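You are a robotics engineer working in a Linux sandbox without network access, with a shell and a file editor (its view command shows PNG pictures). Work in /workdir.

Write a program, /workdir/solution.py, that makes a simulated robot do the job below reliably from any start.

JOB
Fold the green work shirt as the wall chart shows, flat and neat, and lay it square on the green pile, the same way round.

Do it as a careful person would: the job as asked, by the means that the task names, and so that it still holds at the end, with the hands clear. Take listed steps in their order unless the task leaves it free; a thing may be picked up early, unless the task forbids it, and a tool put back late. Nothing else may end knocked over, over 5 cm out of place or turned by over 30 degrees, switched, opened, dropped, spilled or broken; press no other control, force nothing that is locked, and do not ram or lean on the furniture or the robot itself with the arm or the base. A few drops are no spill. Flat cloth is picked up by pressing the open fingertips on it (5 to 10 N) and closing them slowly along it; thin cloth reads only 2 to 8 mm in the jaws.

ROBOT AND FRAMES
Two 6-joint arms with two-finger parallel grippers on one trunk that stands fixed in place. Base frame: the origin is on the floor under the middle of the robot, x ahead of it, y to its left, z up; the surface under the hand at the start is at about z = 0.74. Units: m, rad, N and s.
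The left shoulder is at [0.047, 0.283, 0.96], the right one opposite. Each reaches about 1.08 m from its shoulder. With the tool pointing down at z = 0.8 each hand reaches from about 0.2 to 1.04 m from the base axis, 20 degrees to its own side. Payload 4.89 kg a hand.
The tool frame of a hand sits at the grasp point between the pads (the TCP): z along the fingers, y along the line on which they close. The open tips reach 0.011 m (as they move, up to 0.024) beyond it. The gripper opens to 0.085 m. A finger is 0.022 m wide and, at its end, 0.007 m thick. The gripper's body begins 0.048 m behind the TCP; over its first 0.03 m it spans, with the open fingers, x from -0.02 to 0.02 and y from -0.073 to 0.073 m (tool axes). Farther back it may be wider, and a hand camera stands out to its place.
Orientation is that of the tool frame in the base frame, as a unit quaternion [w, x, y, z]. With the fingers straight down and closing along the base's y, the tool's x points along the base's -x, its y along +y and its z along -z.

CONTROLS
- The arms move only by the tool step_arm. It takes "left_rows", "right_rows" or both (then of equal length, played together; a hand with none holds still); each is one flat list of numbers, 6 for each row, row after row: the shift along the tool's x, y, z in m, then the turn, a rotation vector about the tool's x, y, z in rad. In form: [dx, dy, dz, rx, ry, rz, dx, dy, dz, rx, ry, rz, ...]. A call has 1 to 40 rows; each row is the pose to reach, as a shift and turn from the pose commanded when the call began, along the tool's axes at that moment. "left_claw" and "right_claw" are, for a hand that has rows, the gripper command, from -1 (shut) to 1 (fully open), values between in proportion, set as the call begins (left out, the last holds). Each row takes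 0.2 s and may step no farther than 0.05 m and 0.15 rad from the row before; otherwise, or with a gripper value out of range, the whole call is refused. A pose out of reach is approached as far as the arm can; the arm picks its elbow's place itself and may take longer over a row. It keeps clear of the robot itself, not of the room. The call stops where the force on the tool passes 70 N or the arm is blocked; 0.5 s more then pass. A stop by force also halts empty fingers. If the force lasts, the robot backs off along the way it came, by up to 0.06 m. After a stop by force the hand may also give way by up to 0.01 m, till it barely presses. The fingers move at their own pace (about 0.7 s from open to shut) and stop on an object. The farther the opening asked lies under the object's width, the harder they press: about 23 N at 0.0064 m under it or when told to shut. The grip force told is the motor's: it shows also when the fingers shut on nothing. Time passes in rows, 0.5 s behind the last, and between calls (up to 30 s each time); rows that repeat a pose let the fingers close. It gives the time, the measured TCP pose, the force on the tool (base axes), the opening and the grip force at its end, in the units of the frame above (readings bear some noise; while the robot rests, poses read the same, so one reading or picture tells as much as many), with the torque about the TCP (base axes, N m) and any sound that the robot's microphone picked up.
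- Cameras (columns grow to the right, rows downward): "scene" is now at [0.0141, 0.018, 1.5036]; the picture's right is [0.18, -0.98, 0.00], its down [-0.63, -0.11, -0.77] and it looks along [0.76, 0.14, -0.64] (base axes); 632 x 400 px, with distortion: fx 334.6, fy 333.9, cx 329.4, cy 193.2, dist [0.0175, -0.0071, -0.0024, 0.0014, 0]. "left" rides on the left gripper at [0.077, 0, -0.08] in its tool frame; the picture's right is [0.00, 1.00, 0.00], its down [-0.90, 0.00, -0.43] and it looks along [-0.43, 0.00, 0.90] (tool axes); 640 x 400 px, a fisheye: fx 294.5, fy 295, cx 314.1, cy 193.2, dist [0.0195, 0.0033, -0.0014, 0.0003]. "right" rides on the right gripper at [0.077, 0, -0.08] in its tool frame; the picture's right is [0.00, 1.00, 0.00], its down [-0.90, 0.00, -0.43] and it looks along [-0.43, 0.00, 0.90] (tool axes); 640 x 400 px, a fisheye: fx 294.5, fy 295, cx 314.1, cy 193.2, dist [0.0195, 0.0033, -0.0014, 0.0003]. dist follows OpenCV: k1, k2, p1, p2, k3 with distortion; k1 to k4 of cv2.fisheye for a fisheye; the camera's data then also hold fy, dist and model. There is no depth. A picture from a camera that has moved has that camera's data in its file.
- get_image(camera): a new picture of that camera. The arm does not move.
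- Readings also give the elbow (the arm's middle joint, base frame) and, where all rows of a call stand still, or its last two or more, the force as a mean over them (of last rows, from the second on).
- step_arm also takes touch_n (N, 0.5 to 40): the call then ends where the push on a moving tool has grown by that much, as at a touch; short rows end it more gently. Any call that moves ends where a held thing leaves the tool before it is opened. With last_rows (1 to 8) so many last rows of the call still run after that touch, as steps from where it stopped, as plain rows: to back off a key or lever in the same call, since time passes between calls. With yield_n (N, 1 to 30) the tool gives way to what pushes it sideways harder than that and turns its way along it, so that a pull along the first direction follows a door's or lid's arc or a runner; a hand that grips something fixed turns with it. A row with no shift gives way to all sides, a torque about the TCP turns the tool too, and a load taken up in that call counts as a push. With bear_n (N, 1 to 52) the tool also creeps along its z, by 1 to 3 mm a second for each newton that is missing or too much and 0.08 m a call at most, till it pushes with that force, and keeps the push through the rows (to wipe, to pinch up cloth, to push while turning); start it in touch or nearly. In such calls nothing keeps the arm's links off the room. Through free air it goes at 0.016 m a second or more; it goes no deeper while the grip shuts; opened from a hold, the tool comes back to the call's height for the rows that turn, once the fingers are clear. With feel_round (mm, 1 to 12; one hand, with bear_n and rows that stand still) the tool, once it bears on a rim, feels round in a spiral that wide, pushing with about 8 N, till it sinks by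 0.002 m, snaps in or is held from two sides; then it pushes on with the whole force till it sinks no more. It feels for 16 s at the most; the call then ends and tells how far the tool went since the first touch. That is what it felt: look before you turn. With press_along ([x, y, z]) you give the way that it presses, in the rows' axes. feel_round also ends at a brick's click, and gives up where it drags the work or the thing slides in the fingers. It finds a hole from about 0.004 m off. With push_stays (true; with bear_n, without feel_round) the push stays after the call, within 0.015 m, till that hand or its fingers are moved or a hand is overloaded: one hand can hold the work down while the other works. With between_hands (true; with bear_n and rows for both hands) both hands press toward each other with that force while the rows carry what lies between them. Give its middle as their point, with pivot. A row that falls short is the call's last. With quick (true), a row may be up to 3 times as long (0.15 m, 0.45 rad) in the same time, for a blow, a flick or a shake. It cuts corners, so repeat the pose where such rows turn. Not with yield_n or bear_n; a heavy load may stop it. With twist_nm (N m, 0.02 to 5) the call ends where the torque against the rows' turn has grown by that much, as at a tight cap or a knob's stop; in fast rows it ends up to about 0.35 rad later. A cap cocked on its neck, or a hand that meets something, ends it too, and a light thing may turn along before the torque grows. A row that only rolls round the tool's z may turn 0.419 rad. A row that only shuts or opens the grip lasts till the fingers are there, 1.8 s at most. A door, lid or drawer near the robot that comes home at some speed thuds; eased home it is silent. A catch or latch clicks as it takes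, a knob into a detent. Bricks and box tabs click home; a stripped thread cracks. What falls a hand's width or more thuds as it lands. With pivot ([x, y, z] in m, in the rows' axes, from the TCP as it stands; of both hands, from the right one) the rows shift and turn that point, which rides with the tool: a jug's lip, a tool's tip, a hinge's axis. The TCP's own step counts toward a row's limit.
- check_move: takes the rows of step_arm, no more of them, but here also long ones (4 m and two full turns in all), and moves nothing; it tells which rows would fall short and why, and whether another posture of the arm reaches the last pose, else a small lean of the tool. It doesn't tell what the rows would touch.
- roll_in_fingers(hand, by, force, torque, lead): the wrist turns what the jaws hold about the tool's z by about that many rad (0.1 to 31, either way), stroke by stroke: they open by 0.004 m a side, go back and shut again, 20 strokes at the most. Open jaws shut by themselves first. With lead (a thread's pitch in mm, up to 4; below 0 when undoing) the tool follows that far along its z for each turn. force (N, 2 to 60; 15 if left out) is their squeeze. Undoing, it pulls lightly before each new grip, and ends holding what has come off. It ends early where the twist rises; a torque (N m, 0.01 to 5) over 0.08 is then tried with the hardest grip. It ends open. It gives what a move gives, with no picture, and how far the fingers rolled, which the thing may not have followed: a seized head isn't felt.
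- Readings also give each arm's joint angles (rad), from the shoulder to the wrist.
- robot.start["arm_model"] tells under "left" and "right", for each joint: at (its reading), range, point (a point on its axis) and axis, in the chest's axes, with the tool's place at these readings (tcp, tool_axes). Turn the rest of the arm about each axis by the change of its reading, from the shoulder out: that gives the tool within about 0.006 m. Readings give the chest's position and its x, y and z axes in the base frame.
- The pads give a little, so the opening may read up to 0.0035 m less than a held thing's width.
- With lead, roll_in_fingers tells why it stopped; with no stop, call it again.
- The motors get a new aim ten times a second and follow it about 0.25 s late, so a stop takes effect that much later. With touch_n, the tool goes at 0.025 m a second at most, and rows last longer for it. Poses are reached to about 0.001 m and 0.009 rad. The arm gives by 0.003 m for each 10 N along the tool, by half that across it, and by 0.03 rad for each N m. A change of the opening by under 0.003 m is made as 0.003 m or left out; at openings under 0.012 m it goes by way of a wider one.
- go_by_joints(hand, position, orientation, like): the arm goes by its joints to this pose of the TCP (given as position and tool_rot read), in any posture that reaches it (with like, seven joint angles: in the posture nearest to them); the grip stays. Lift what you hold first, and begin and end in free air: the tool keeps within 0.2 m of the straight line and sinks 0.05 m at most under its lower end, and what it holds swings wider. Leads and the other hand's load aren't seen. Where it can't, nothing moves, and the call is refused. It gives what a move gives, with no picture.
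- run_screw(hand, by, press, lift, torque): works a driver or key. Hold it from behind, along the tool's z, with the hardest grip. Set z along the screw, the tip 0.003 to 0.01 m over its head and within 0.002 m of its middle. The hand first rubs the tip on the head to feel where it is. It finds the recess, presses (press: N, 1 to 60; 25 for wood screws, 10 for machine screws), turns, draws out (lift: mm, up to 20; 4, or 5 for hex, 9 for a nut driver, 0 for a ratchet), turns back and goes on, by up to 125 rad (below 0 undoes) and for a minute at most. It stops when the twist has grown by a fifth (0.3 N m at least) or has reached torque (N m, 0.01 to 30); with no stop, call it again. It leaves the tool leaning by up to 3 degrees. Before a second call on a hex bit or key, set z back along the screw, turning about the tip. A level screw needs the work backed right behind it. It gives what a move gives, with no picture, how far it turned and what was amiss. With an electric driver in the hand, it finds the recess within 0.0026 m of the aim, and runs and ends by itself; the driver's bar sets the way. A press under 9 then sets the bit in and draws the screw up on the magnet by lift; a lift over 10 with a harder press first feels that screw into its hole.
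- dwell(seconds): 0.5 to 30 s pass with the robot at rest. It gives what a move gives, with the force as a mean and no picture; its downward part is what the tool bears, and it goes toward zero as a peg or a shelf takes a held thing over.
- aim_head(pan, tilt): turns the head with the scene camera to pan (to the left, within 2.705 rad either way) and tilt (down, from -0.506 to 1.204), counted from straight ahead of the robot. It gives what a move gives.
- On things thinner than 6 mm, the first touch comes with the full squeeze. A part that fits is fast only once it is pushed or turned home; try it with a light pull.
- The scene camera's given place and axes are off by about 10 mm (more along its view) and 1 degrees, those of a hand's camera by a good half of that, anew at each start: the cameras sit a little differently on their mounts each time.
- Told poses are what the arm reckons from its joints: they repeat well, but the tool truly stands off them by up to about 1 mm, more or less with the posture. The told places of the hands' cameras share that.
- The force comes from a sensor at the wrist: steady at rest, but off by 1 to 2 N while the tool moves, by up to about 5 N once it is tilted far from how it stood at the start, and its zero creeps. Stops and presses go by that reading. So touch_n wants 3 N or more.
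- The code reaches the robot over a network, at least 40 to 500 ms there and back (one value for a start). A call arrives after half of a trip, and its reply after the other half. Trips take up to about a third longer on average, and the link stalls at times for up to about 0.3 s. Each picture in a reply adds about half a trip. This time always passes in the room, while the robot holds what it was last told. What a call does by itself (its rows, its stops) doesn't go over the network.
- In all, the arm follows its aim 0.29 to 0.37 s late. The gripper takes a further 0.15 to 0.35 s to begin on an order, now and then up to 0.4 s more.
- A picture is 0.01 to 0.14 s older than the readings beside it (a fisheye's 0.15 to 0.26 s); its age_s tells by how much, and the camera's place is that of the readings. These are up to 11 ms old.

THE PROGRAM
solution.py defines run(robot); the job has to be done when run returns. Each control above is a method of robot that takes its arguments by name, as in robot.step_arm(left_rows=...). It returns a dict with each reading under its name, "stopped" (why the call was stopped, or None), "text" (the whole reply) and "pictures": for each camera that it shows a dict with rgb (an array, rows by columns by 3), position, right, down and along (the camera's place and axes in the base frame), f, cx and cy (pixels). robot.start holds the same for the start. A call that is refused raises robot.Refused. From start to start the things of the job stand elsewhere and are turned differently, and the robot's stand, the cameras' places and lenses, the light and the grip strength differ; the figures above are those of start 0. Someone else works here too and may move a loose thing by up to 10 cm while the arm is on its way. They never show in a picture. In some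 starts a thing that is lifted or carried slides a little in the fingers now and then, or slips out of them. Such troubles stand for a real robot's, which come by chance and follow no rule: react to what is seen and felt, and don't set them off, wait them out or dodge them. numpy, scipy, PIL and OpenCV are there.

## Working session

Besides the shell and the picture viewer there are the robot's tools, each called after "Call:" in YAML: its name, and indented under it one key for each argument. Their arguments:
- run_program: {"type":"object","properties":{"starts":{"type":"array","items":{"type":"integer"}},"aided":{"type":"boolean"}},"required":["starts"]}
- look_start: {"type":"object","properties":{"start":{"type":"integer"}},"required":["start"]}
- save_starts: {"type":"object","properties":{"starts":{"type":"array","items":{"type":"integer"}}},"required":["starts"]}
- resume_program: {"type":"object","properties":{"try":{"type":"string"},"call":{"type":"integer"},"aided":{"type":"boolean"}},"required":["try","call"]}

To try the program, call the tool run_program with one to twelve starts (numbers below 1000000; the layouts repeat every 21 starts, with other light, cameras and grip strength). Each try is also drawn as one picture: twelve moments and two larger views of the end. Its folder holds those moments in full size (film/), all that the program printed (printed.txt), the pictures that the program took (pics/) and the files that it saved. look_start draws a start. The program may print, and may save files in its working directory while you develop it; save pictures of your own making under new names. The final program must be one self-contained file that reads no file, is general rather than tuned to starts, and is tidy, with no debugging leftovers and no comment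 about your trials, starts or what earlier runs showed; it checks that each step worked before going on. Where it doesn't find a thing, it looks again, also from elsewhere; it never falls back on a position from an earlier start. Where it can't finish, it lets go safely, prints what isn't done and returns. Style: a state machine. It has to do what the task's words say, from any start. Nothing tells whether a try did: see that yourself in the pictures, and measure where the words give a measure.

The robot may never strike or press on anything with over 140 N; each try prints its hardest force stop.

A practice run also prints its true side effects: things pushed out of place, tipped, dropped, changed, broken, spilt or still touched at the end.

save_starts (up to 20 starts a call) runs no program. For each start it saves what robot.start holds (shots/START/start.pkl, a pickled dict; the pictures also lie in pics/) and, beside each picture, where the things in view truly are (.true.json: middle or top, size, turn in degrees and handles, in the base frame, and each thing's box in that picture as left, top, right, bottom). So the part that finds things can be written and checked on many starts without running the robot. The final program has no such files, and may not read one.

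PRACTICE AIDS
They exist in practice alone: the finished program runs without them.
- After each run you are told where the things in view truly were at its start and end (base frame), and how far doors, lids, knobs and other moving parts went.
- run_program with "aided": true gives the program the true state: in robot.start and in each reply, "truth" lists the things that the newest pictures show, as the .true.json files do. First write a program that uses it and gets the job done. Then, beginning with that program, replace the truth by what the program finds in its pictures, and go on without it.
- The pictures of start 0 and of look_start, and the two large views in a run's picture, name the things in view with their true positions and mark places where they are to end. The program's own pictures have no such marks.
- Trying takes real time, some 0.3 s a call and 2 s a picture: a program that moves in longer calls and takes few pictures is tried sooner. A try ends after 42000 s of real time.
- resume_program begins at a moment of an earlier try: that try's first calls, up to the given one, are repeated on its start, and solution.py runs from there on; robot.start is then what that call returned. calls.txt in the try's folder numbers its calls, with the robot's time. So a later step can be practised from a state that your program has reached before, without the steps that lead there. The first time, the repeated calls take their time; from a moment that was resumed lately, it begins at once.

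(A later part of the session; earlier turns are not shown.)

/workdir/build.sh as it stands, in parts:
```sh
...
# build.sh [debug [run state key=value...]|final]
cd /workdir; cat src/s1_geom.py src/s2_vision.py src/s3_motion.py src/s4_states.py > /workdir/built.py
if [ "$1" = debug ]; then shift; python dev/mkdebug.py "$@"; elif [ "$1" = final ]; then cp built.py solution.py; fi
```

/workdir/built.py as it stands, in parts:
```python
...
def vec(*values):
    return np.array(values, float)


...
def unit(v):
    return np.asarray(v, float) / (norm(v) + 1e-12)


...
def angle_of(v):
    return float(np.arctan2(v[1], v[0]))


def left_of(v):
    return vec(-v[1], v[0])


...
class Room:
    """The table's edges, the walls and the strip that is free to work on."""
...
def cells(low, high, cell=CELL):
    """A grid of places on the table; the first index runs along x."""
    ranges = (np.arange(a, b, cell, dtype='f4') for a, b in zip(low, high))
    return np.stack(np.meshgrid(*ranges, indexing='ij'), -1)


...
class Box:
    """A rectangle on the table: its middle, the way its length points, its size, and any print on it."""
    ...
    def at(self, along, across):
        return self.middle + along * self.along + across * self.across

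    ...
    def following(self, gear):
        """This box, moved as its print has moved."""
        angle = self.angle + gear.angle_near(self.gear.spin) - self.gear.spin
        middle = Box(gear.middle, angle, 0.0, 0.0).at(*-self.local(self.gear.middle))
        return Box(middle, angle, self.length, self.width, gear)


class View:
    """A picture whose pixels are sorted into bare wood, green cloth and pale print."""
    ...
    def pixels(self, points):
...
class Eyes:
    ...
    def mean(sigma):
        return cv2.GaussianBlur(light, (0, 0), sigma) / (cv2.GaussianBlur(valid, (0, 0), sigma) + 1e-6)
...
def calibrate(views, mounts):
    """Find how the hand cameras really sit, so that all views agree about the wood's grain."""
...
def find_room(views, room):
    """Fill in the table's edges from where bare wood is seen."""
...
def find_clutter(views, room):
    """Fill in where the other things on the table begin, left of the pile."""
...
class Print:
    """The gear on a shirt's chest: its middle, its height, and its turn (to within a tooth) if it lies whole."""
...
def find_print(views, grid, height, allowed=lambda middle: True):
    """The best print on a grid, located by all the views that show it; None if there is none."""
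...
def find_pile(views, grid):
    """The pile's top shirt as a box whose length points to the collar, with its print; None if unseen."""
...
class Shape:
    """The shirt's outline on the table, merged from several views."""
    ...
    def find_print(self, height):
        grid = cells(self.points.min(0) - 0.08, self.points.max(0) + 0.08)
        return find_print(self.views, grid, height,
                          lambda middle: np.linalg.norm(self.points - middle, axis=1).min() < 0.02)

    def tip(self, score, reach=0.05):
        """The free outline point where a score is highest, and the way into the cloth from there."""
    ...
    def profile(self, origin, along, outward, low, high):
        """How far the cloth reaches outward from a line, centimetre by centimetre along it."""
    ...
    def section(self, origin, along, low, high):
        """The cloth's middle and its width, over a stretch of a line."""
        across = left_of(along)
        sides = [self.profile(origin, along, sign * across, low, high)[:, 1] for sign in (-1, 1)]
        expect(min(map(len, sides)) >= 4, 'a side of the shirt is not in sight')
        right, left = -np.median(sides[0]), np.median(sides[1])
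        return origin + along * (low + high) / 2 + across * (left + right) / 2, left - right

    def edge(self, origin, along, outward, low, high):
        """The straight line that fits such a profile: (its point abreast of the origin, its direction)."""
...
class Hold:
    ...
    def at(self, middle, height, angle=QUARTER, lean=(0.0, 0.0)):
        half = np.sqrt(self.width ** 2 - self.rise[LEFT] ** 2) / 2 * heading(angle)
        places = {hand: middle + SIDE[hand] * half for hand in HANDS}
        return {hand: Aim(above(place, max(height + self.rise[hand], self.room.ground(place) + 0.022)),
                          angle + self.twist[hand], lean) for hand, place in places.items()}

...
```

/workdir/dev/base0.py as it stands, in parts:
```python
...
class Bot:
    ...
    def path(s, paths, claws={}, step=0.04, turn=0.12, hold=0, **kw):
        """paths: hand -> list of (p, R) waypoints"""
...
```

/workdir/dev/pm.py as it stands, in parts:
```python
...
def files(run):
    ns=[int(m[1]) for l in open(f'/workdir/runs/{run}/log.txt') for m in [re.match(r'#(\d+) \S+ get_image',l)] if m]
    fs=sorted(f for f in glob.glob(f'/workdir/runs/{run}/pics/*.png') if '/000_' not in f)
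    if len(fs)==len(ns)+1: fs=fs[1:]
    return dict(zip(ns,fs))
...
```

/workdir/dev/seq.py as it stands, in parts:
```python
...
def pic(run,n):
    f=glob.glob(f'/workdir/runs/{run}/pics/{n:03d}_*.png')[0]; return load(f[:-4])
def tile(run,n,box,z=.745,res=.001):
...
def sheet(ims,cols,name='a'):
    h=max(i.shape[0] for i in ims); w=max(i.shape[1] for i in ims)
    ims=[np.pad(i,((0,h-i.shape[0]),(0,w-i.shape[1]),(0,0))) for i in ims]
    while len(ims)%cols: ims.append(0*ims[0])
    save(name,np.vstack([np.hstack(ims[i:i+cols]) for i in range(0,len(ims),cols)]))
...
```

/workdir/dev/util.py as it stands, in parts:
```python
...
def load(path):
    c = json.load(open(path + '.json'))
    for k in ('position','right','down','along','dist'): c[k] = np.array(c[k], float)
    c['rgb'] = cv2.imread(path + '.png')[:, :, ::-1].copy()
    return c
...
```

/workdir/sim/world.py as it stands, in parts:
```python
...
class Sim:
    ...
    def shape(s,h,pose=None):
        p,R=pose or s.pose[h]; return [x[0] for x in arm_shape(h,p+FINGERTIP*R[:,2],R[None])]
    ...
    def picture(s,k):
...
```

View /workdir/pics/b.png

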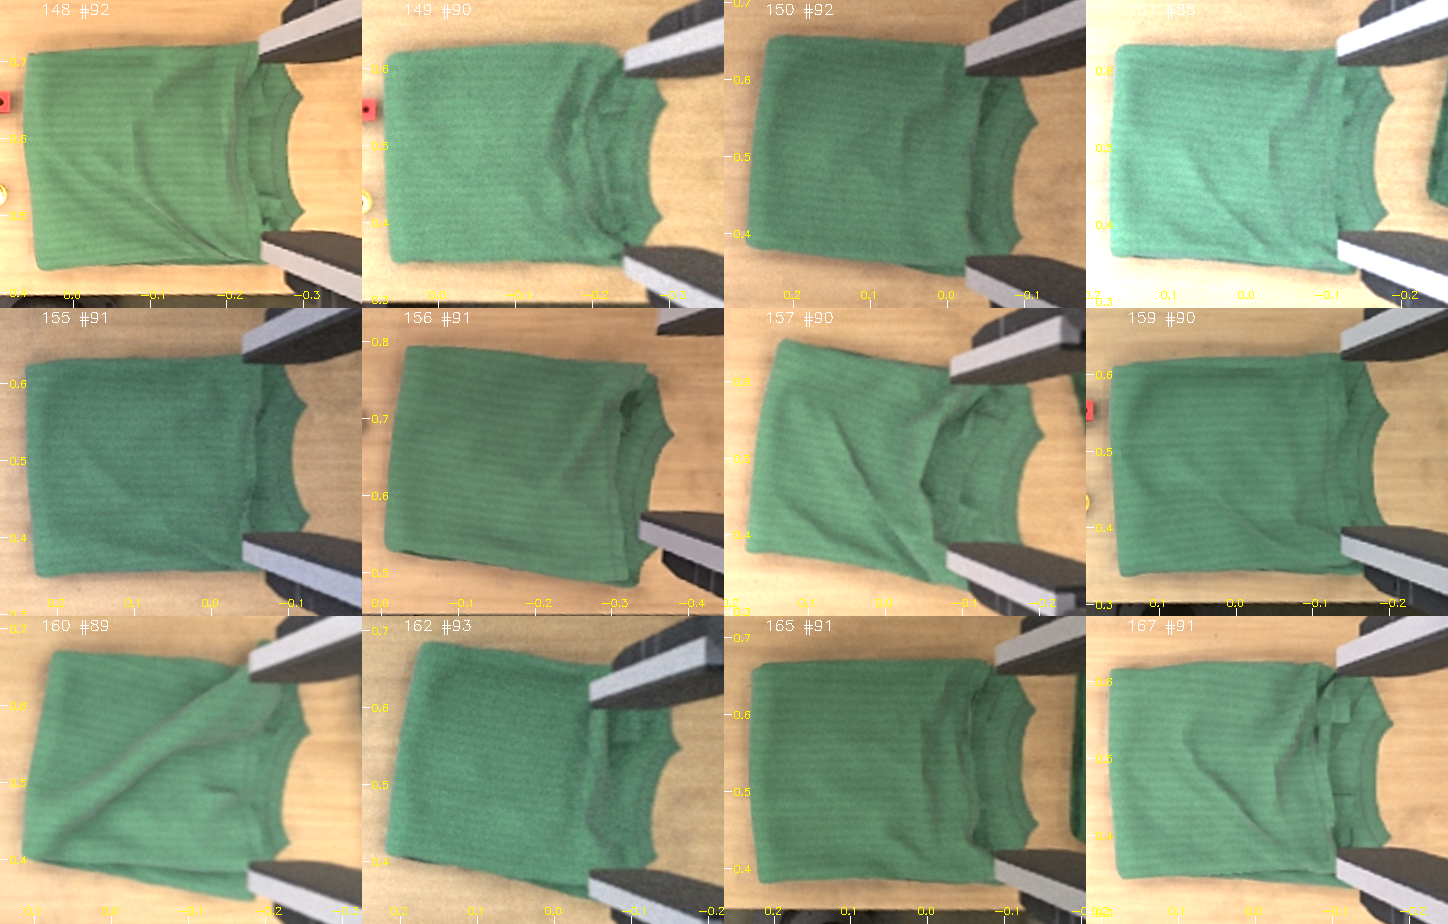

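View /workdir/pics/a.png

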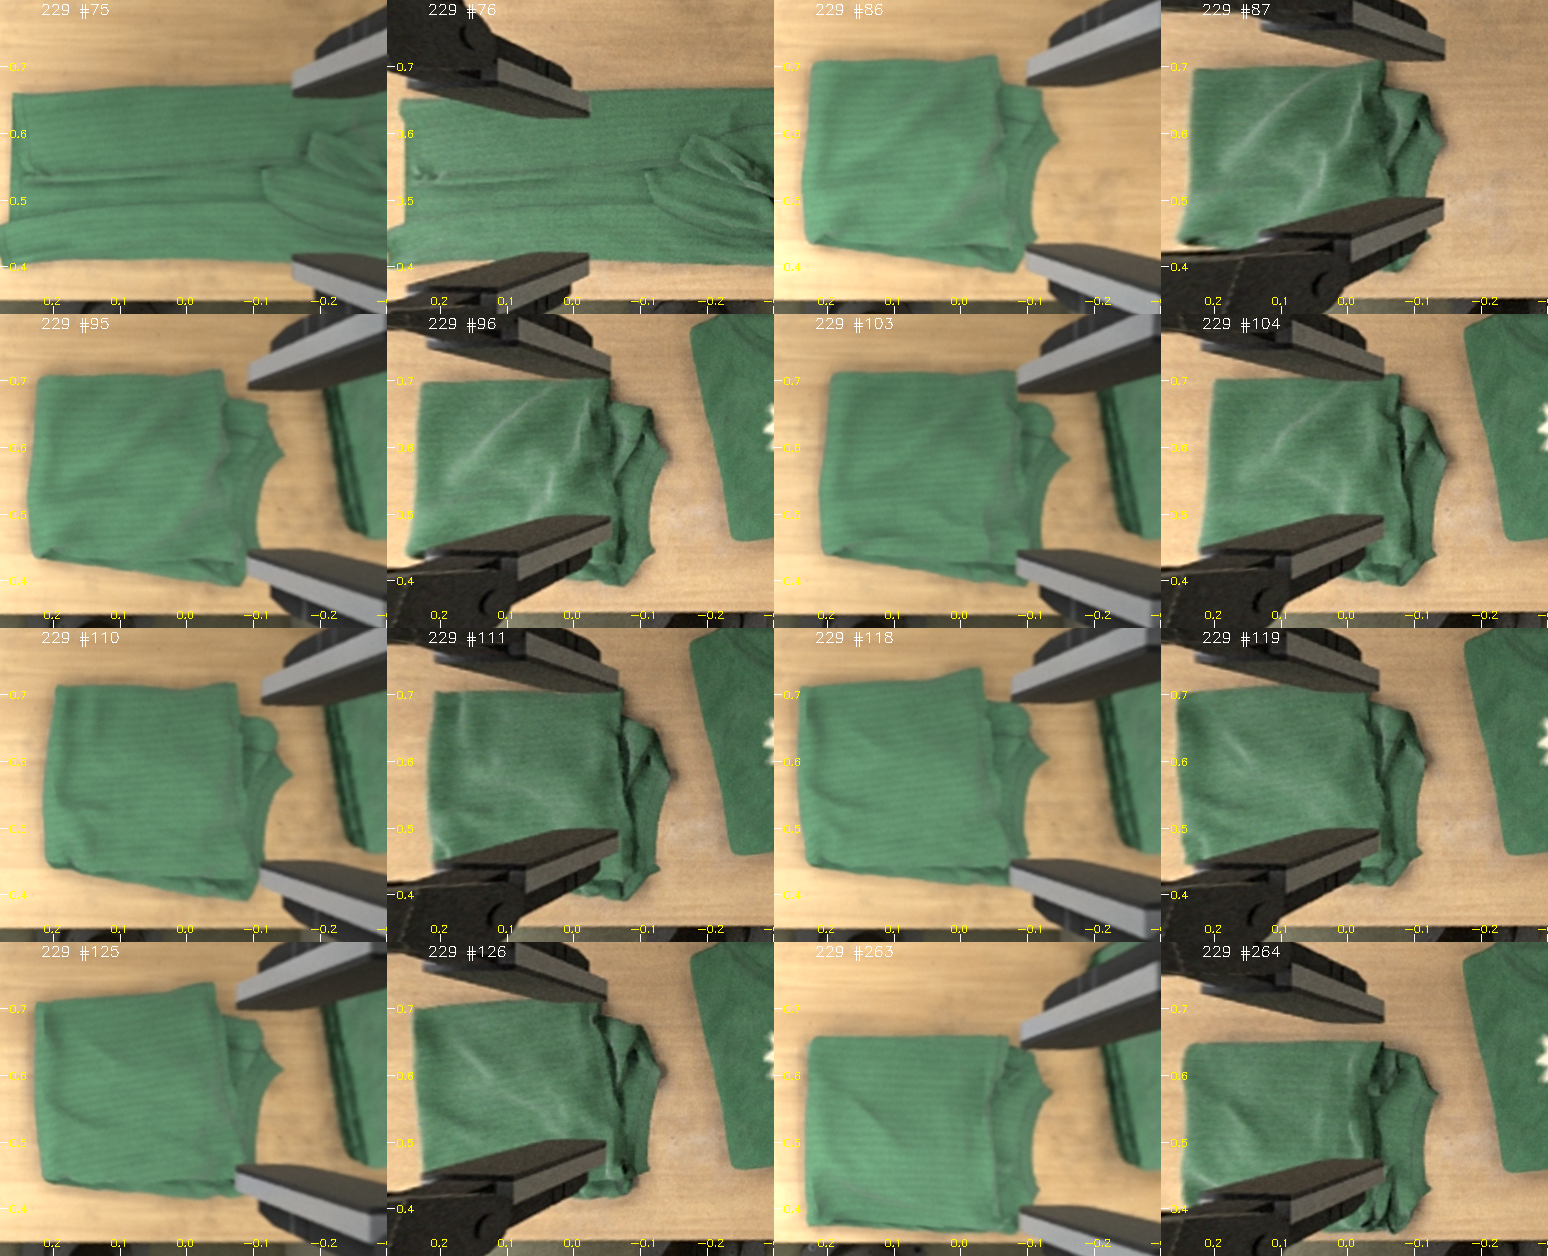

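```bash
cd /workdir/dev; python tp.py 017 018 019 020 021 022 2>&1 | sed 's/fold w.*inset/inset/' | cut -c1-200; for v in 016 017 018 019 021 022 023; do echo $v; grep -n "bite = \|opening, hanging\|HEM_LIFT, HEM\|thinnest=0.00[3-9]\|plan_stroke((np.r_\[(bite\|plan_stroke((np.r_\[0.0" src_$v/s4_states.py | cut -c1-170; done; python end.py 021 022 2>&1 | cut -c1-200
```

```text
Traceback (most recent call last):
  File "/workdir/dev/tp.py", line 13, in <module>
    w=[L[j+1]['H'][h][2] for h in('left','right')]
       ~~~~~~~~~~~^^^
KeyError: 'left'
016
017
316:        arms.plan_stroke((np.r_[0.06 * up, -0.012], 0.0))
421:        bite = np.clip(2 * fold_to_shoulders - HEM_TO_SHOULDER + SH_OVERLAP, 0.054, 0.072)
018
430:        bite = np.clip(2 * fold_to_shoulders - HEM_TO_SHOULDER + SH_OVERLAP, 0.06, 0.082)
444:        arms.plan_stroke((np.r_[(bite + TURN_STROKE[0]) * pile.along, -TURN_STROKE[1]], 0.0))
643:HEM_LIFT, HEM_DRAWS = 0.27, 0.11
019
434:        bite = np.clip(2 * self.fold_to_shoulders - HEM_TO_SHOULDER + SH_OVERLAP, 0.06, 0.09)
435:        opening, hanging = min(bite + 0.002, FULL_OPENING), self.fold_to_shoulders - bite
448:        arms.plan_stroke((np.r_[(bite + TURN_STROKE[0]) * pile.along, -TURN_STROKE[1]], 0.0))
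650:HEM_LIFT, HEM_DRAWS = 0.27, 0.11
021
19:HEM_LIFT, HEM_DRAWS, HEM_TRAVEL, HEM_SPREAD = 0.27, 0.11, 0.52, 0.023
357:        arms.plan_stroke((np.r_[0.045 * up, -0.011], 0.3), (np.r_[0.07 * up, -0.003], 0.0))
459:        bite = np.clip(2 * self.fold_to_shoulders - COLLAR_AT + 0.041, 0.06, 0.09)
460:        opening, hanging = min(bite + 0.002, FULL_OPENING), self.fold_to_shoulders - bite
473:        arms.plan_stroke((np.r_[(bite + 0.006) * pile.along, -0.012], 0.0))
022
19:HEM_LIFT, HEM_DRAWS, HEM_TRAVEL, HEM_SPREAD = 0.27, 0.11, 0.52, 0.023
358:        arms.plan_stroke((np.r_[0.045 * up, -0.011], 0.3), (np.r_[0.07 * up, -0.003], 0.0))
460:        bite = np.clip(2 * self.fold_to_shoulders - COLLAR_AT + 0.041, 0.06, 0.09)
461:        opening, hanging = min(bite + 0.002, FULL_OPENING), self.fold_to_shoulders - bite
475:        arms.plan_stroke((np.r_[(bite + 0.006) * pile.along, -0.012], 0.0))
023
19:HEM_LIFT, HEM_DRAWS, HEM_TRAVEL, HEM_SPREAD = 0.27, 0.11, 0.52, 0.023
361:        arms.plan_stroke((np.r_[0.045 * up, -0.011], 0.3), (np.r_[0.07 * up, -0.003], 0.0))
464:        bite = np.clip(2 * self.fold_to_shoulders - COLLAR_AT + 0.041, 0.06, 0.09)
465:        opening, hanging = min(bite + 0.002, FULL_OPENING), self.fold_to_shoulders - bite
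476:        arms.pinch(grips, [lift[1], down[0], down[-1]], opening, thinnest=0.004)
479:        arms.plan_stroke((np.r_[(bite + 0.006) * pile.along, -0.012], 0.0))
021_start102
021_start104
021_start85
021_start86
021_start89
021_start92
021_start93
021_start94
021_start95
021_start96
021_start97
021_start98
```

```bash
cd /workdir/dev && python - <<'E'
from seq import *
import cv2
R='/workdir/runs/024_start'
def f(p,s=1.0):
    im=cv2.imread(p)[:,:,::-1]; im=cv2.resize(im,(640,400)); im=np.ascontiguousarray(np.clip(im*1.3,0,255).astype('u1')); cv2.putText(im,p[len(R):],(4,14),0,.5,(255,255,0),1); return im
sheet([f(R+p) for p in ['221/film/09_226s.png','221/pics/135_left.png','221/pics/136_right.png','229/film/10_441s.png','229/pics/276_left.png','229/pics/277_right.png','215/film/05_196s.png','215/pics/111_left.png','215/pics/112_right.png']],3)
E
```

```text
(no output)
```

View /workdir/pics/a.png

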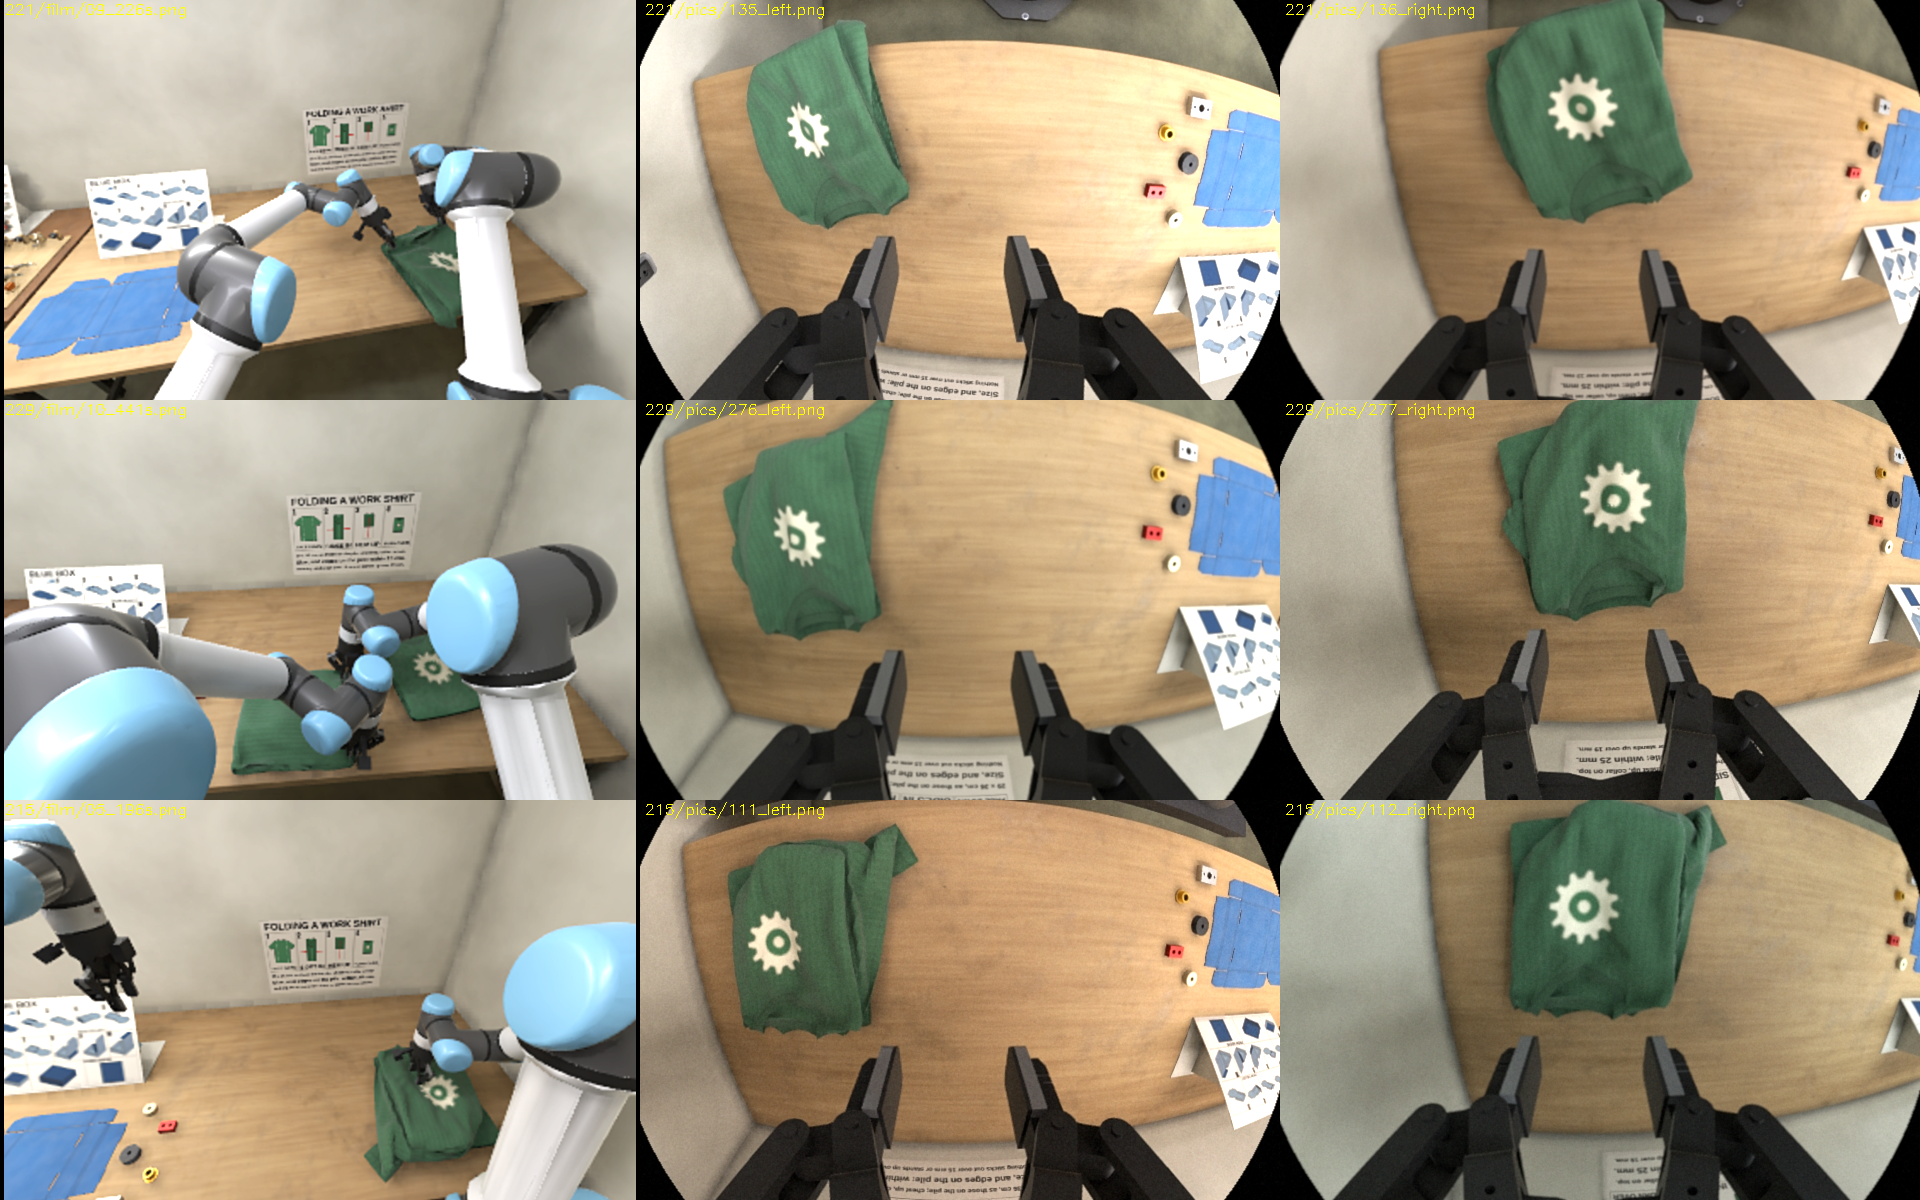

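```bash
cd /workdir/dev && cat end.py; ls ../runs | sed 's/_start.*//' | uniq -c | tr '\n' ' '; for b in 018 019 020 021 022; do python tp.py $b 2>&1 | sed 's/fold w.*inset/inset/' | cut -c1-200; done; python end.py 022 | cut -c1-220; python end.py 021 | cut -c1-220
```

```text
"""end.py prefix [v]: the shirt in the true frame of the pile's top shirt, after each late state (v: each call)"""
import sys,re,glob,numpy as np
def parse(d):
    out=[]
    for l in open(d+'/log.txt'):
        m=re.match(r'#(\d+) (\S+) (\S+) rows=(\d+) (\{.*\}) t=(\S+) wall=(\d+)',l)
        if m: out.append(dict(n=int(m[1]),st=m[2],what=m[3],rows=int(m[4]),arg=m[5],t=m[6],wall=int(m[7]),H={},P=[],T=None,X=[])); continue
        s=l.strip()
        m=re.match(r'(left|right) (\[.*?\]) F (\[.*?\]) w (\S+)',s)
        if m: out[-1]['H'][m[1]]=(np.array(eval(m[2])),np.array(eval(m[3])),float(m[4]))
        elif s.startswith("T {'name': 'green work"): out[-1]['T']=eval(s[2:])
        elif s.startswith("T {'name': 'folded"): out[-1]['P'].append(eval(s[2:]))
        elif out: out[-1]['X'].append(s)
    last=None
    for c in out: c['new']=c['T'] is not None; last=c['T']=c['T'] or last
    return out
def frame(P):
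    p=max(P,key=lambda t:t['centre'][2]); a=np.radians(p['yaw']+90)
    return np.array(p['centre'][:2]),np.array([[np.cos(a),np.sin(a)],[-np.sin(a),np.cos(a)]])
def line(T,c,A):
    C=(np.array(T['corners'])[:,:2]-c)@A.T; C=C[np.lexsort((C[:,1],C[:,0]>0))]; O=(np.array(T['own_corners'])[:,:2]-c)@A.T; N=(np.array(T['neck'][:2])-c)@A.T
    f=lambda v:' '.join('%4.0f'%(x*1000) for x in np.ravel(v))
    return f"fold R {f(C[0])} L {f(C[1])} | sh R {f(C[2])} L {f(C[3])} | neck {f(N)} z{f(T['neck'][2]-.779)} | hem {f(O[0])}, {f(O[1])} | top {f(T['top_z']-.779)} open {T['lies_open']}"
if __name__=='__main__':
  for d in sorted(glob.glob(f'/workdir/runs/{sys.argv[1]}*')):
    L=parse(d); print(d.split('/')[-1]); V=len(sys.argv)>2
    for i,c in enumerate(L):
        if c['st'] not in('turn_over','draw_collar','check','smooth_chest','look_over','x_shoulders','x_last','return_pile'): continue
        before=[k['P'] for k in L[:i+1] if k['P'] and max(t['centre'][2] for t in k['P'])>.76]; after=[k['P'] for k in L[i:] if k['P'] and max(t['centre'][2] for t in k['P'])>.76]
        if not before and not after: continue
        ce,A=frame((after or before[::-1])[0])
        if V and c['what']=='step_arm' and c['st'] in sys.argv[2]: print('  ',c['n'],c['st'][:6],line(c['T'],ce,A),*['%s %s z%.3f F%s w%s'%(h[0],((q[:2]-ce)@A.T).round(3),q[2]-.779,np.r_[A@F[:2],F[2]].round(1),w) for h,(q,F,w) in c['H'].items()])
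        if not V and c['P'] and c['st'] in('check','look_over','x_last') and not any(k['P'] and k['st']==c['st'] for k in L[:i]): print('  %-9s'%c['st'],line(c['T'],ce,A))
      1 003       3 004      12 005      12 006      12 007       6 008       1 009       1 010       1 011       1 012       1 013       1 014       1 015       1 016      12 017      12 018       8 019       1 020      12 021      12 022      12 023      12 024 018_start46   inset [0.021 0.006] real [0.022 0.004] w [0.0072, 0.008] [0.0068, 0.0076] len [0.313 0.327] hem short [-0.003  0.022]
018_start48   inset [0.049 0.01 ] real [0.05  0.007] w [0.0065, 0.0084] [0.0046, 0.0076] len [0.297 0.326] hem short [-0.022  0.013]
018_start49   inset [0.031 0.04 ] real [0.031 0.038] w [0.0075, 0.0087] [0.0072, 0.0075] len [0.324 0.297] hem short [ 0.001 -0.001]
018_start54   inset [0.042 0.014] real [0.043 0.009] w [0.0059, 0.0084] [0.0055, 0.0073] len [0.313 0.312] hem short [-0.009 -0.006]
018_start58   inset [0.019 0.035] real [0.019 0.028] w [0.0073, 0.0099] [0.0052, 0.0083] len [0.315 0.314] hem short [-0.011 -0.004]
018_start59   inset [0.024 0.03 ] real [0.027 0.023] w [0.0095, 0.0079] [0.0085, 0.0072] len [0.316 0.312] hem short [-0.007  0.   ]
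018_start61   inset [0.041 0.015] real [0.041 0.011] w [0.0092, 0.0079] [0.0073, 0.0077] len [0.305 0.315] hem short [-0.013  0.009]
018_start62   inset [0.043 0.003] real [0.043 0.001] w [0.0082, 0.0085] [0.0075, 0.0071] len [0.304 0.329] hem short [-0.006  0.018]
019_start63   inset [0.033 0.012] real [0.034 0.01 ] w [0.0082, 0.0085] [0.0068, 0.0075] len [0.335 0.337] hem short [0.038 0.043]
019_start66   inset [0.032 0.031] real [0.032 0.029] w [0.0116, 0.012] [0.0096, 0.0084] len [0.329 0.334] hem short [0.032 0.044]
019_start78   inset [0.03 0.02] real [0.031 0.017] w [0.0085, 0.0085] [0.0082, 0.0082] len [0.338 0.345] hem short [0.038 0.061]
021_start102  inset [0.044 0.001] real [ 0.045 -0.003] w [0.0081, 0.0093] [0.0077, 0.0084] len [0.32  0.347] hem short [0.007 0.049]
021_start104  inset [0.013 0.038] real [0.013 0.035] w [0.0094, 0.0083] [0.0083, 0.0079] len [0.341 0.332] hem short [0.036 0.034]
021_start85   inset [0.043 0.007] real [0.044 0.003] w [0.0076, 0.0118] [0.0068, 0.008] len [0.319 0.34 ] hem short [0.023 0.048]
021_start86   inset [0.011 0.007] real [ 0.018 -0.004] w [0.0083, 0.0083] [0.0076, 0.0072] len [0.338 0.329] hem short [0.034 0.029]
021_start89   inset [0.028 0.   ] real [ 0.028 -0.003] w [0.009, 0.009] [0.008, 0.0083] len [0.332 0.338] hem short [0.027 0.057]
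021_start92   inset [0.029 0.029] real [0.03  0.026] w [0.0088, 0.0079] [0.0077, 0.0079] len [0.336 0.34 ] hem short [0.032 0.101]
021_start93   inset [ 0.025 -0.005] real [ 0.025 -0.011] w [0.0056, 0.0081] [0.0052, 0.0078] len [0.308 0.344] hem short [-0.008  0.114]
021_start94   inset [0.036 0.024] real [0.038 0.02 ] w [0.0092, 0.0115] [0.0076, 0.0113] len [0.32  0.337] hem short [0.009 0.064]
021_start95   inset [0.034 0.013] real [0.033 0.008] w [0.0131, 0.0091] [0.0108, 0.0084] len [0.32  0.336] hem short [0.011 0.057]
021_start96   inset [0.04  0.006] real [0.043 0.001] w [0.0075, 0.0093] [0.0069, 0.0084] len [0.315 0.338] hem short [-0.003  0.045]
021_start97   inset [0.044 0.003] real [ 0.049 -0.005] w [0.0076, 0.0076] [0.0071, 0.0071] len [0.307 0.325] hem short [0.001 0.041]
021_start98   inset [0.039 0.011] real [0.045 0.002] w [0.0071, 0.0071] [0.006, 0.0068] len [0.316 0.331] hem short [0.012 0.029]
022_start105  inset [0.031 0.012] real [0.032 0.01 ] w [0.0079, 0.0083] [0.0076, 0.0076] len [0.326 0.339] hem short [0.02  0.035]
022_start106  inset [0.021 0.023] real [0.021 0.019] w [0.0115, 0.0087] [0.0081, 0.0081] len [0.326 0.336] hem short [0.031 0.033]
022_start107  inset [ 0.026 -0.003] real [ 0.033 -0.013] w [0.0101, 0.0029] [0.0084, 0.0029] len [0.327 0.332] hem short [0.011 0.036]
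022_start110  inset [0.037 0.005] real [0.039 0.002] w [0.0088, 0.0088] [0.008, 0.008] len [0.31  0.341] hem short [0.016 0.072]
022_start111  inset [0.021 0.006] real [0.021 0.004] w [0.0089, 0.0089] [0.0085, 0.0085] len [0.332 0.343] hem short [0.036 0.054]
022_start112  inset [0.016 0.02 ] real [0.017 0.016] w [0.0108, 0.0079] [0.0104, 0.0076] len [0.336 0.328] hem short [0.028 0.013]
022_start114  inset [ 0.022 -0.005] real [ 0.023 -0.008] w [0.0088, 0.0077] [0.008, 0.0068] len [0.326 0.326] hem short [0.028 0.047]
022_start116  inset [0.029 0.002] real [ 0.03  -0.003] w [0.0081, 0.0078] [0.0063, 0.007] len [0.322 0.331] hem short [0.024 0.036]
022_start117  inset [0.026 0.017] real [0.029 0.011] w [0.0096, 0.0091] [0.0083, 0.0083] len [0.329 0.33 ] hem short [0.041 0.028]
022_start118  inset [0.026 0.012] real [0.029 0.006] w [0.0112, 0.0092] [0.01, 0.0085] len [0.333 0.332] hem short [0.039 0.039]
022_start121  inset [0.019 0.028] real [0.02  0.025] w [0.0092, 0.0087] [0.0076, 0.0064] len [0.316 0.338] hem short [0.029 0.057]
022_start135  inset [0.043 0.003] real [ 0.043 -0.001] w [0.0125, 0.0067] [0.0095, 0.006] len [0.324 0.326] hem short [0.034 0.021]
022_start105
  check     fold R -167 -136 L -160  135 | sh R  131 -148 L  132  144 | neck  155   19 z   3 | hem  152   43,  127  -60 | top   40 open 0.28
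  look_over fold R -165 -140 L -153  144 | sh R  131 -148 L  130  146 | neck  154   19 z   3 | hem  152   43,  127  -60 | top   35 open 0.28
  x_last    fold R -163 -139 L -159  133 | sh R  132 -148 L  136  146 | neck  159   18 z   2 | hem  154   43,  129  -59 | top   35 open 0.29
022_start106
  check     fold R -174 -134 L -146  131 | sh R  139 -142 L  144  126 | neck  154   -1 z   2 | hem  116   32,  123  -66 | top   47 open 0.27
  look_over fold R -168 -137 L -146  131 | sh R  145 -144 L  144  127 | neck  154   -1 z   2 | hem  115   33,  126  -66 | top   40 open 0.27
  x_last    fold R -165 -138 L -141  131 | sh R  150 -144 L  145  128 | neck  157   -1 z   2 | hem  118   32,  129  -65 | top   40 open 0.28
022_start107
022_start110
  check     fold R -183 -145 L -180  140 | sh R  124 -147 L  131  153 | neck  157   -2 z   2 | hem  124   45,   82 -116 | top   32 open 0.3
  look_over fold R -182 -145 L -181  140 | sh R  124 -148 L  129  156 | neck  156    0 z   2 | hem  123   46,   82 -117 | top   31 open 0.3
  x_last    fold R -180 -145 L -176  139 | sh R  152 -125 L  140  146 | neck  158    2 z   2 | hem  125   46,   86 -117 | top   31 open 0.3
022_start111
  check     fold R -173 -141 L -173  141 | sh R  154 -124 L  151  134 | neck  159   -0 z   2 | hem  126   50,  111  -68 | top   37 open 0.29
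  look_over fold R -172 -144 L -175  136 | sh R  157 -122 L  146  140 | neck  159    2 z   2 | hem  126   52,  111  -67 | top   32 open 0.29
  x_last    fold R -168 -145 L -174  136 | sh R  163 -123 L  152  135 | neck  160    1 z   2 | hem  126   52,  112  -67 | top   32 open 0.29
022_start112
  check     fold R -174 -135 L -166  134 | sh R  136 -133 L  151  130 | neck  155    2 z   2 | hem  150   31,  119  -67 | top   45 open 0.28
  look_over fold R -172 -136 L -166  133 | sh R  139 -136 L  142  138 | neck  148   -6 z   2 | hem  150   29,  121  -73 | top   36 open 0.27
  x_last    fold R -169 -136 L -165  133 | sh R  145 -135 L  149  133 | neck  152   -7 z   2 | hem  151   29,  128  -72 | top   37 open 0.28
022_start114
  check     fold R -171 -133 L -162  148 | sh R  127 -143 L  149  130 | neck  164   -3 z   2 | hem  137   30,  118  -76 | top   40 open 0.28
  look_over fold R -171 -133 L -160  151 | sh R  127 -146 L  149  131 | neck  160   -5 z   2 | hem  138   29,  118  -79 | top   32 open 0.29
  x_last    fold R -170 -133 L -157  149 | sh R  128 -146 L  151  130 | neck  162   -4 z   2 | hem  138   29,  118  -79 | top   32 open 0.29
022_start116
  check     fold R -180 -141 L -178  146 | sh R  125 -140 L  137  151 | neck  159    9 z   2 | hem  129   29,  123  -92 | top   41 open 0.29
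  look_over fold R -177 -143 L -180  144 | sh R  143 -119 L  135  154 | neck  157   10 z   2 | hem  127   29,  123  -90 | top   36 open 0.3
  x_last    fold R -173 -144 L -176  143 | sh R  131 -137 L  137  150 | neck  157   11 z   2 | hem  128   29,  127  -90 | top   36 open 0.29
022_start117
  check     fold R -156 -136 L -144  130 | sh R  147 -124 L  149  143 | neck  150   16 z   2 | hem  127   56,  122  -71 | top   51 open 0.26
  look_over fold R -158 -134 L -144  133 | sh R  146 -126 L  144  146 | neck  150   14 z   2 | hem  123   54,  121  -72 | top   39 open 0.27
  x_last    fold R -153 -133 L -138  135 | sh R  150 -126 L  148  146 | neck  154   13 z   2 | hem  126   54,  122  -71 | top   40 open 0.27
022_start118
  check     fold R -181 -130 L -166  152 | sh R  125 -133 L  141  145 | neck  160   12 z   2 | hem  143   53,  111  -84 | top   41 open 0.29
  look_over fold R -194 -131 L -148  144 | sh R  108 -179 L  140  122 | neck  134  -41 z   2 | hem  136   36,   89 -122 | top   38 open 0.28
  x_last    fold R -194 -131 L -147  145 | sh R  111 -177 L  140  125 | neck  137  -38 z   3 | hem  138   35,   90 -122 | top   36 open 0.28
022_start121
  check     fold R -187 -116 L -163  154 | sh R  129 -141 L  141  129 | neck  159   -9 z   2 | hem  103   34,   93  -99 | top   46 open 0.28
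  look_over fold R -190 -120 L -163  152 | sh R  120 -152 L  145  126 | neck  152  -20 z   2 | hem  104   33,   96 -103 | top   39 open 0.29
  x_last    fold R -186 -119 L -161  153 | sh R  131 -148 L  147  126 | neck  153  -20 z   2 | hem  104   33,   96 -102 | top   38 open 0.29
022_start135
  check     fold R -183 -111 L -170  160 | sh R  131 -113 L  143  152 | neck  148   26 z   2 | hem  132   34,  126  -86 | top   39 open 0.28
  look_over fold R -182 -110 L -167  161 | sh R  132 -116 L  140  157 | neck  148   23 z   2 | hem  134   30,  126  -90 | top   30 open 0.28
  x_last    fold R -179 -109 L -164  162 | sh R  132 -116 L  146  157 | neck  152   22 z   2 | hem  134   29,  129  -89 | top   32 open 0.28
021_start102
021_start104
021_start85
021_start86
021_start89
021_start92
021_start93
021_start94
021_start95
021_start96
021_start97
021_start98
```

```bash
cd /workdir/dev && for s in 210 211 215 216 217 219 221 223 224 226 227 229; do echo $s $(stat -c %y ../runs/024_start$s/pics/000_left.png | cut -c12-19) $(stat -c %y ../runs/024_start$s/calls.txt | cut -c12-19) $(tail -1 ../runs/024_start$s/calls.txt); done; for d in ../runs/023* ; do echo $d $(grep '^#' $d/log.txt | tail -1 | sed 's/.*wall=//' | cut -c1-6) $(tail -1 $d/calls.txt); done; for b in 019 020 016 008; do for d in ../runs/${b}_* ; do echo $d $(grep '^#' $d/log.txt | grep -v t=None | tail -1 | sed 's/.* t=//' | cut -c1-20); done; done; cat fin.py | head -50; nproc
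```

```text
210 00:00:00 00:00:00 132 273.7 s get_image
211 00:00:00 00:00:00 150 285.1 s get_image
215 00:00:00 00:00:00 301 616.2 s step_arm
216 00:00:00 00:00:00 291 650.4 s step_arm
217 00:00:00 00:00:00 111 217.7 s get_image
219 00:00:00 00:00:00 144 285.2 s get_image
221 00:00:00 00:00:00 154 321.8 s get_image
223 00:00:00 00:00:00 113 215.4 s get_image
224 00:00:00 00:00:00 118 216.5 s get_image
226 00:00:00 00:00:00 128 239.3 s get_image
227 00:00:00 00:00:00 111 227.3 s get_image
229 00:00:00 00:00:00 286 533.6 s get_image
../runs/023_start148 11441 161 338.7 s get_image
../runs/023_start149 11078 140 300.1 s get_image
../runs/023_start150 11557 150 296.3 s get_image
../runs/023_start151 10288 124 212.6 s get_image
../runs/023_start155 10590 139 269.9 s get_image
../runs/023_start156 11334 160 309.5 s get_image
../runs/023_start157 11257 133 270.1 s get_image
../runs/023_start159 10060 141 242.9 s get_image
../runs/023_start160 9848 s 124 214.4 s get_image
../runs/023_start162 11529 153 287.3 s get_image
../runs/023_start165 10946 124 231.3 s get_image
../runs/023_start167 11295 139 292.2 s get_image
../runs/019_start63 254.4 wall=13435 sto
../runs/019_start64 121.0 wall=6970 stop
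../runs/019_start65 144.9 wall=7997 stop
../runs/019_start66 287.0 wall=14338 sto
../runs/019_start68 131.9 wall=8067 stop
../runs/019_start71 13.6 wall=291 stoppe
../runs/019_start72 124.7 wall=6952 stop
../runs/019_start78 291.3 wall=14587 sto
../runs/020_start0
../runs/016_start17 212.3 wall=1486 stop
../runs/008_start0 214.6 wall=4688 stop
../runs/008_start17 149.8 wall=3876 stop
../runs/008_start18 196.7 wall=4871 stop
../runs/008_start19 209.8 wall=4828 stop
../runs/008_start5 158.9 wall=4007 stop
../runs/008_start9 82.6 wall=1783 stopp
"""fin.py run,run,... : the close-ups of the check, in the pile's frame, with the pile's outline."""
from stage import *
def frozen(run,name,k=-1):
    rs=[r for r in (eval(l,{"array":lambda x:("__arr__",x)}) for l in open(f'/workdir/runs/{run}/states.txt')) if r[1]==name]
    return rs[k] if rs else None
def thaw(o):
    if isinstance(o,tuple) and o and o[0]=='__obj__':
        x=globals()[o[1]].__new__(globals()[o[1]]); x.__dict__.update({k:thaw(v) for k,v in o[2].items()}); return x
    if isinstance(o,tuple) and o and o[0]=='__arr__': return np.array(o[1])
    if type(o) is dict: return {k:thaw(v) for k,v in o.items()}
    return o
class Light:
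    """A run read from its states.txt (also a resumed one)."""
    def __init__(s,run,name='check',k=-1):
        s.run=run; s.F=files(run); s.n,_,job,room=frozen(run,name,k); s.job,s.room=thaw(job),thaw(room)
        s.T={}; s.state={}; s.pinch={}; n=0
        for l in open(f'/workdir/runs/{run}/log.txt'):
            m=re.match(r'#(\d+) (\S+)',l)
            if m:
                n=int(m[1]); s.state[n]=m[2]
                if n-1 in s.T: s.T[n]=s.T[n-1]
            if l.startswith('     T') and 'own_corners' in l: s.T[n]=ast.literal_eval(l[7:])
            if l.startswith('     pinch'): s.pinch[n+1]=eval(l[11:])
    def view(s,n):
        c=s.F[n][:-4].split('_')[-1]; return View(c,load(s.F[n][:-4]),s.job.eyes.mounts[c],np.array(s.job.eyes.first[c].wood))
def framed(v,box,h,k=1000,hx=.25,hy=.22):
    px,py=int(2*hx*k),int(2*hy*k); a,b=np.meshgrid((px/2-np.arange(px))/k,(py/2-np.arange(py))/k,indexing='ij')
    g=(box.middle+a[...,None]*box.along+b[...,None]*box.across).astype('f4'); u,w=v.pixels(np.dstack([g,np.full((px,py),TABLE+h,'f4')]))
    im=np.ascontiguousarray(np.clip(cv2.remap(v.picture['rgb'],u,w,cv2.INTER_CUBIC)*(185/np.exp(v.wood[2])),0,255).astype('u1')[...,::-1])
    p=lambda a,b:(int(round(py/2-b*k)),int(round(px/2-a*k)))
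    return im,p
if __name__=='__main__':
    ims=[]; o=dict(name='check',k=-1,h=.05,which=(-2,-1),cols=4); o.update(eval(sys.argv[2]) if len(sys.argv)>2 else {})
    for run in sys.argv[1].split(','):
        if not frozen(run,o['name'],o['k']): continue
        R=Light(run,o['name'],o['k']); pile=R.room.pile; ns=[n for n in looks(R,o['name'],o['k'])]; T=R.T.get(ns[-1])
        for i in o['which']:
            im,p=framed(R.view(ns[i]),pile,o['h'])
            for a in(-1,1):
                for b in(-1,1): cv2.line(im,p(a*.18,b*.143),p(a*.15,b*.143),(0,255,255),1); cv2.line(im,p(a*.18,b*.143),p(a*.18,b*.113),(0,255,255),1)
            if T:
                for q in T['own_corners']+[T['neck']]: cv2.circle(im,p(*pile.local(vec(*q[:2]))),2,(0,0,255),-1)
            cv2.putText(im,f"{run} #{ns[i]} top {T['top_z']-.779:.3f}" if T else run,(4,14),0,.5,(0,255,255),1); ims.append(im)
        if T: print(run,ns,'own',[[*np.round(pile.local(vec(*q[:2])),3).tolist(),round(q[2]-.779,3)] for q in T['own_corners']+[T['neck']]],'corners',np.round(pile.local(np.array(T['corners'])[:,:2]),3).tolist())
    sheet(ims,o['cols'])
2grep: ../runs/020_start0/log.txt: No such file or directory
```

```bash
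cd /workdir/dev && cat > rp.py <<'E'
"""replay of the seeing for runs without logs"""
import sys,glob,os,pickle,importlib.util,numpy as np,cv2
from util import load
from seq import sheet
spec=importlib.util.spec_from_file_location('B','/workdir/built.py'); B=importlib.util.module_from_spec(spec); spec.loader.exec_module(B)
class Run:
    def __init__(s,run):
        s.run=run='024_start'+run if '_' not in run else run; s.d=f'/workdir/runs/{run}/pics/'
        s.files=sorted(f[:-4] for f in glob.glob(s.d+'*.png')); s.ns=[int(os.path.basename(f)[:3]) for f in s.files]
        c=f'/tmp/rp_{run}.pkl'
        s.first={k:B.View(k,load(s.d+'000_'+k),np.zeros(6)) for k in('left','right','scene')}
        s.room=B.Room()
        if os.path.exists(c):
            s.mounts,s.room.__dict__,p=pickle.load(open(c,'rb')); s.room.pile=B.Box(*p[:4],B.Print(*p[4:])); return
        s.mounts={k:np.zeros(6) for k in s.first}
        V=[s.first['left'],s.first['right']]+[s.view(n) for n in s.ns[3:7]]
        B.calibrate(V,s.mounts); B.find_room(V,s.room); r=s.room
        r.pile=p=B.find_pile(V,B.cells((r.front,r.wall),(r.back,.3))); B.find_clutter(V,r)
        pickle.dump((s.mounts,{**r.__dict__,'pile':None},(p.middle,p.angle,p.length,p.width,p.gear.middle,p.gear.height,p.gear.spin)),open(c,'wb'))
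    def view(s,n):
        f=s.files[len(s.ns)-1-s.ns[::-1].index(n)]; k=f.split('_')[-1]; return B.View(k,load(f),s.mounts[k],s.first[k].wood)
    def nxt(s,n): return s.ns[s.ns.index(n)+1]
    def pile(s,n):
        v=[s.view(n),s.view(s.nxt(n))]; p=s.room.pile
        g=B.find_print(v,B.cells(p.middle-.35,p.middle+.35),p.gear.height)
        if g and g.spin is not None: s.room.pile=p.following(g)
        return v
def packet(R,n):
    v=R.pile(n); sh=B.Shape(v,R.room); vec=B.vec
    corner=sh.tip(lambda p:p@vec(-1.,1.))[0]; point,across=sh.edge(corner,vec(1.,0),vec(0,1.),.03,.24); up=-B.left_of(across)
    waist,width=sh.section(point,up,.02,.14); chest,cw=sh.section(point,up,.23,.305); up,w=B.unit(chest-waist),min(width,cw)
    P=B.Box(waist+up*(.18-.08),B.angle_of(up),.36,w)
    rims=[np.median(sh.profile(P.at(-.18,sg*(w/2-B.SIDE_INSET)),P.across,up,-.01,.011)[:,1]) for sg in(-1,1)]
    return v,sh,P,rims,(width,cw)
def draw(view,P,h,k=1100,a=(-.2,.22),b=.17):
    bb,aa=np.meshgrid(np.arange(b,-b,-1/k),np.arange(a[0],a[1],1/k),indexing='ij')
    g=(P.middle+aa[...,None]*P.along+bb[...,None]*P.across).astype('f4'); u,w=view.pixels(np.dstack([g,np.full(g.shape[:2],B.TABLE+h,'f4')]))
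    im=cv2.remap(view.picture['rgb'],u,w,cv2.INTER_CUBIC).astype('f4'); im*=125/np.median(im[...,1])
    return np.ascontiguousarray(np.clip(im,0,255).astype('u1')),lambda x,y:(int((x-a[0])*k),int((b-y)*k))
def job(spec):
    run,n=spec.split(':'); R=Run(run); v,sh,P,rims,ws=packet(R,int(n)); f=np.mean(rims); bite=np.clip(2*f-.665+.041,.06,.09); out=[]
    print(spec,'rims',np.round(rims,3),'widths',np.round(ws,3),'bite %.3f'%bite,'inner finger %.3f'%(f-bite),flush=True)
    for view in v:
        im,p=draw(view,P,.014,1300,(.0,.21))
        for sg in(-1,1):
            y=sg*(P.width/2-B.SIDE_INSET)
            for x in(f-bite-.18-.007,f+.002-.18): cv2.rectangle(im,p(x,y-.011),p(x+.007,y+.011),(255,0,0),1)
        cv2.putText(im,spec[-7:],(4,14),0,.5,(255,255,255),1); out.append(im)
    return out
if __name__=='__main__':
    from multiprocessing import Pool
    sheet(sum(Pool(4).map(job,sys.argv[2:]),[]),int(sys.argv[1]))
E
time python rp.py 6 215:95 221:120 229:263 229:95 210:105 211:114 217:86 223:91 224:95
```

```text
215:95 rims [0.361 0.375] widths [0.285 0.319] bite 0.090 inner finger 0.278
229:263 rims [0.338 0.344] widths [0.285 0.295] bite 0.060 inner finger 0.281
221:120 rims [0.359 0.345] widths [0.285 0.293] bite 0.080 inner finger 0.272
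229:95 rims [0.357 0.347] widths [0.282 0.315] bite 0.080 inner finger 0.272
210:105 rims [0.363 0.354] widths [0.283 0.305] bite 0.090 inner finger 0.268
211:114 rims [0.342 0.335] widths [0.282 0.295] bite 0.060 inner finger 0.279
217:86 rims [0.359 0.363] widths [0.266 0.28 ] bite 0.090 inner finger 0.271
223:91 rims [0.355 0.357] widths [0.28 0.29] bite 0.088 inner finger 0.268
224:95 rims [0.354 0.359] widths [0.284 0.293] bite 0.089 inner finger 0.267
real	0m7.792s
user	0m12.592s
sys	0m1.999s
```

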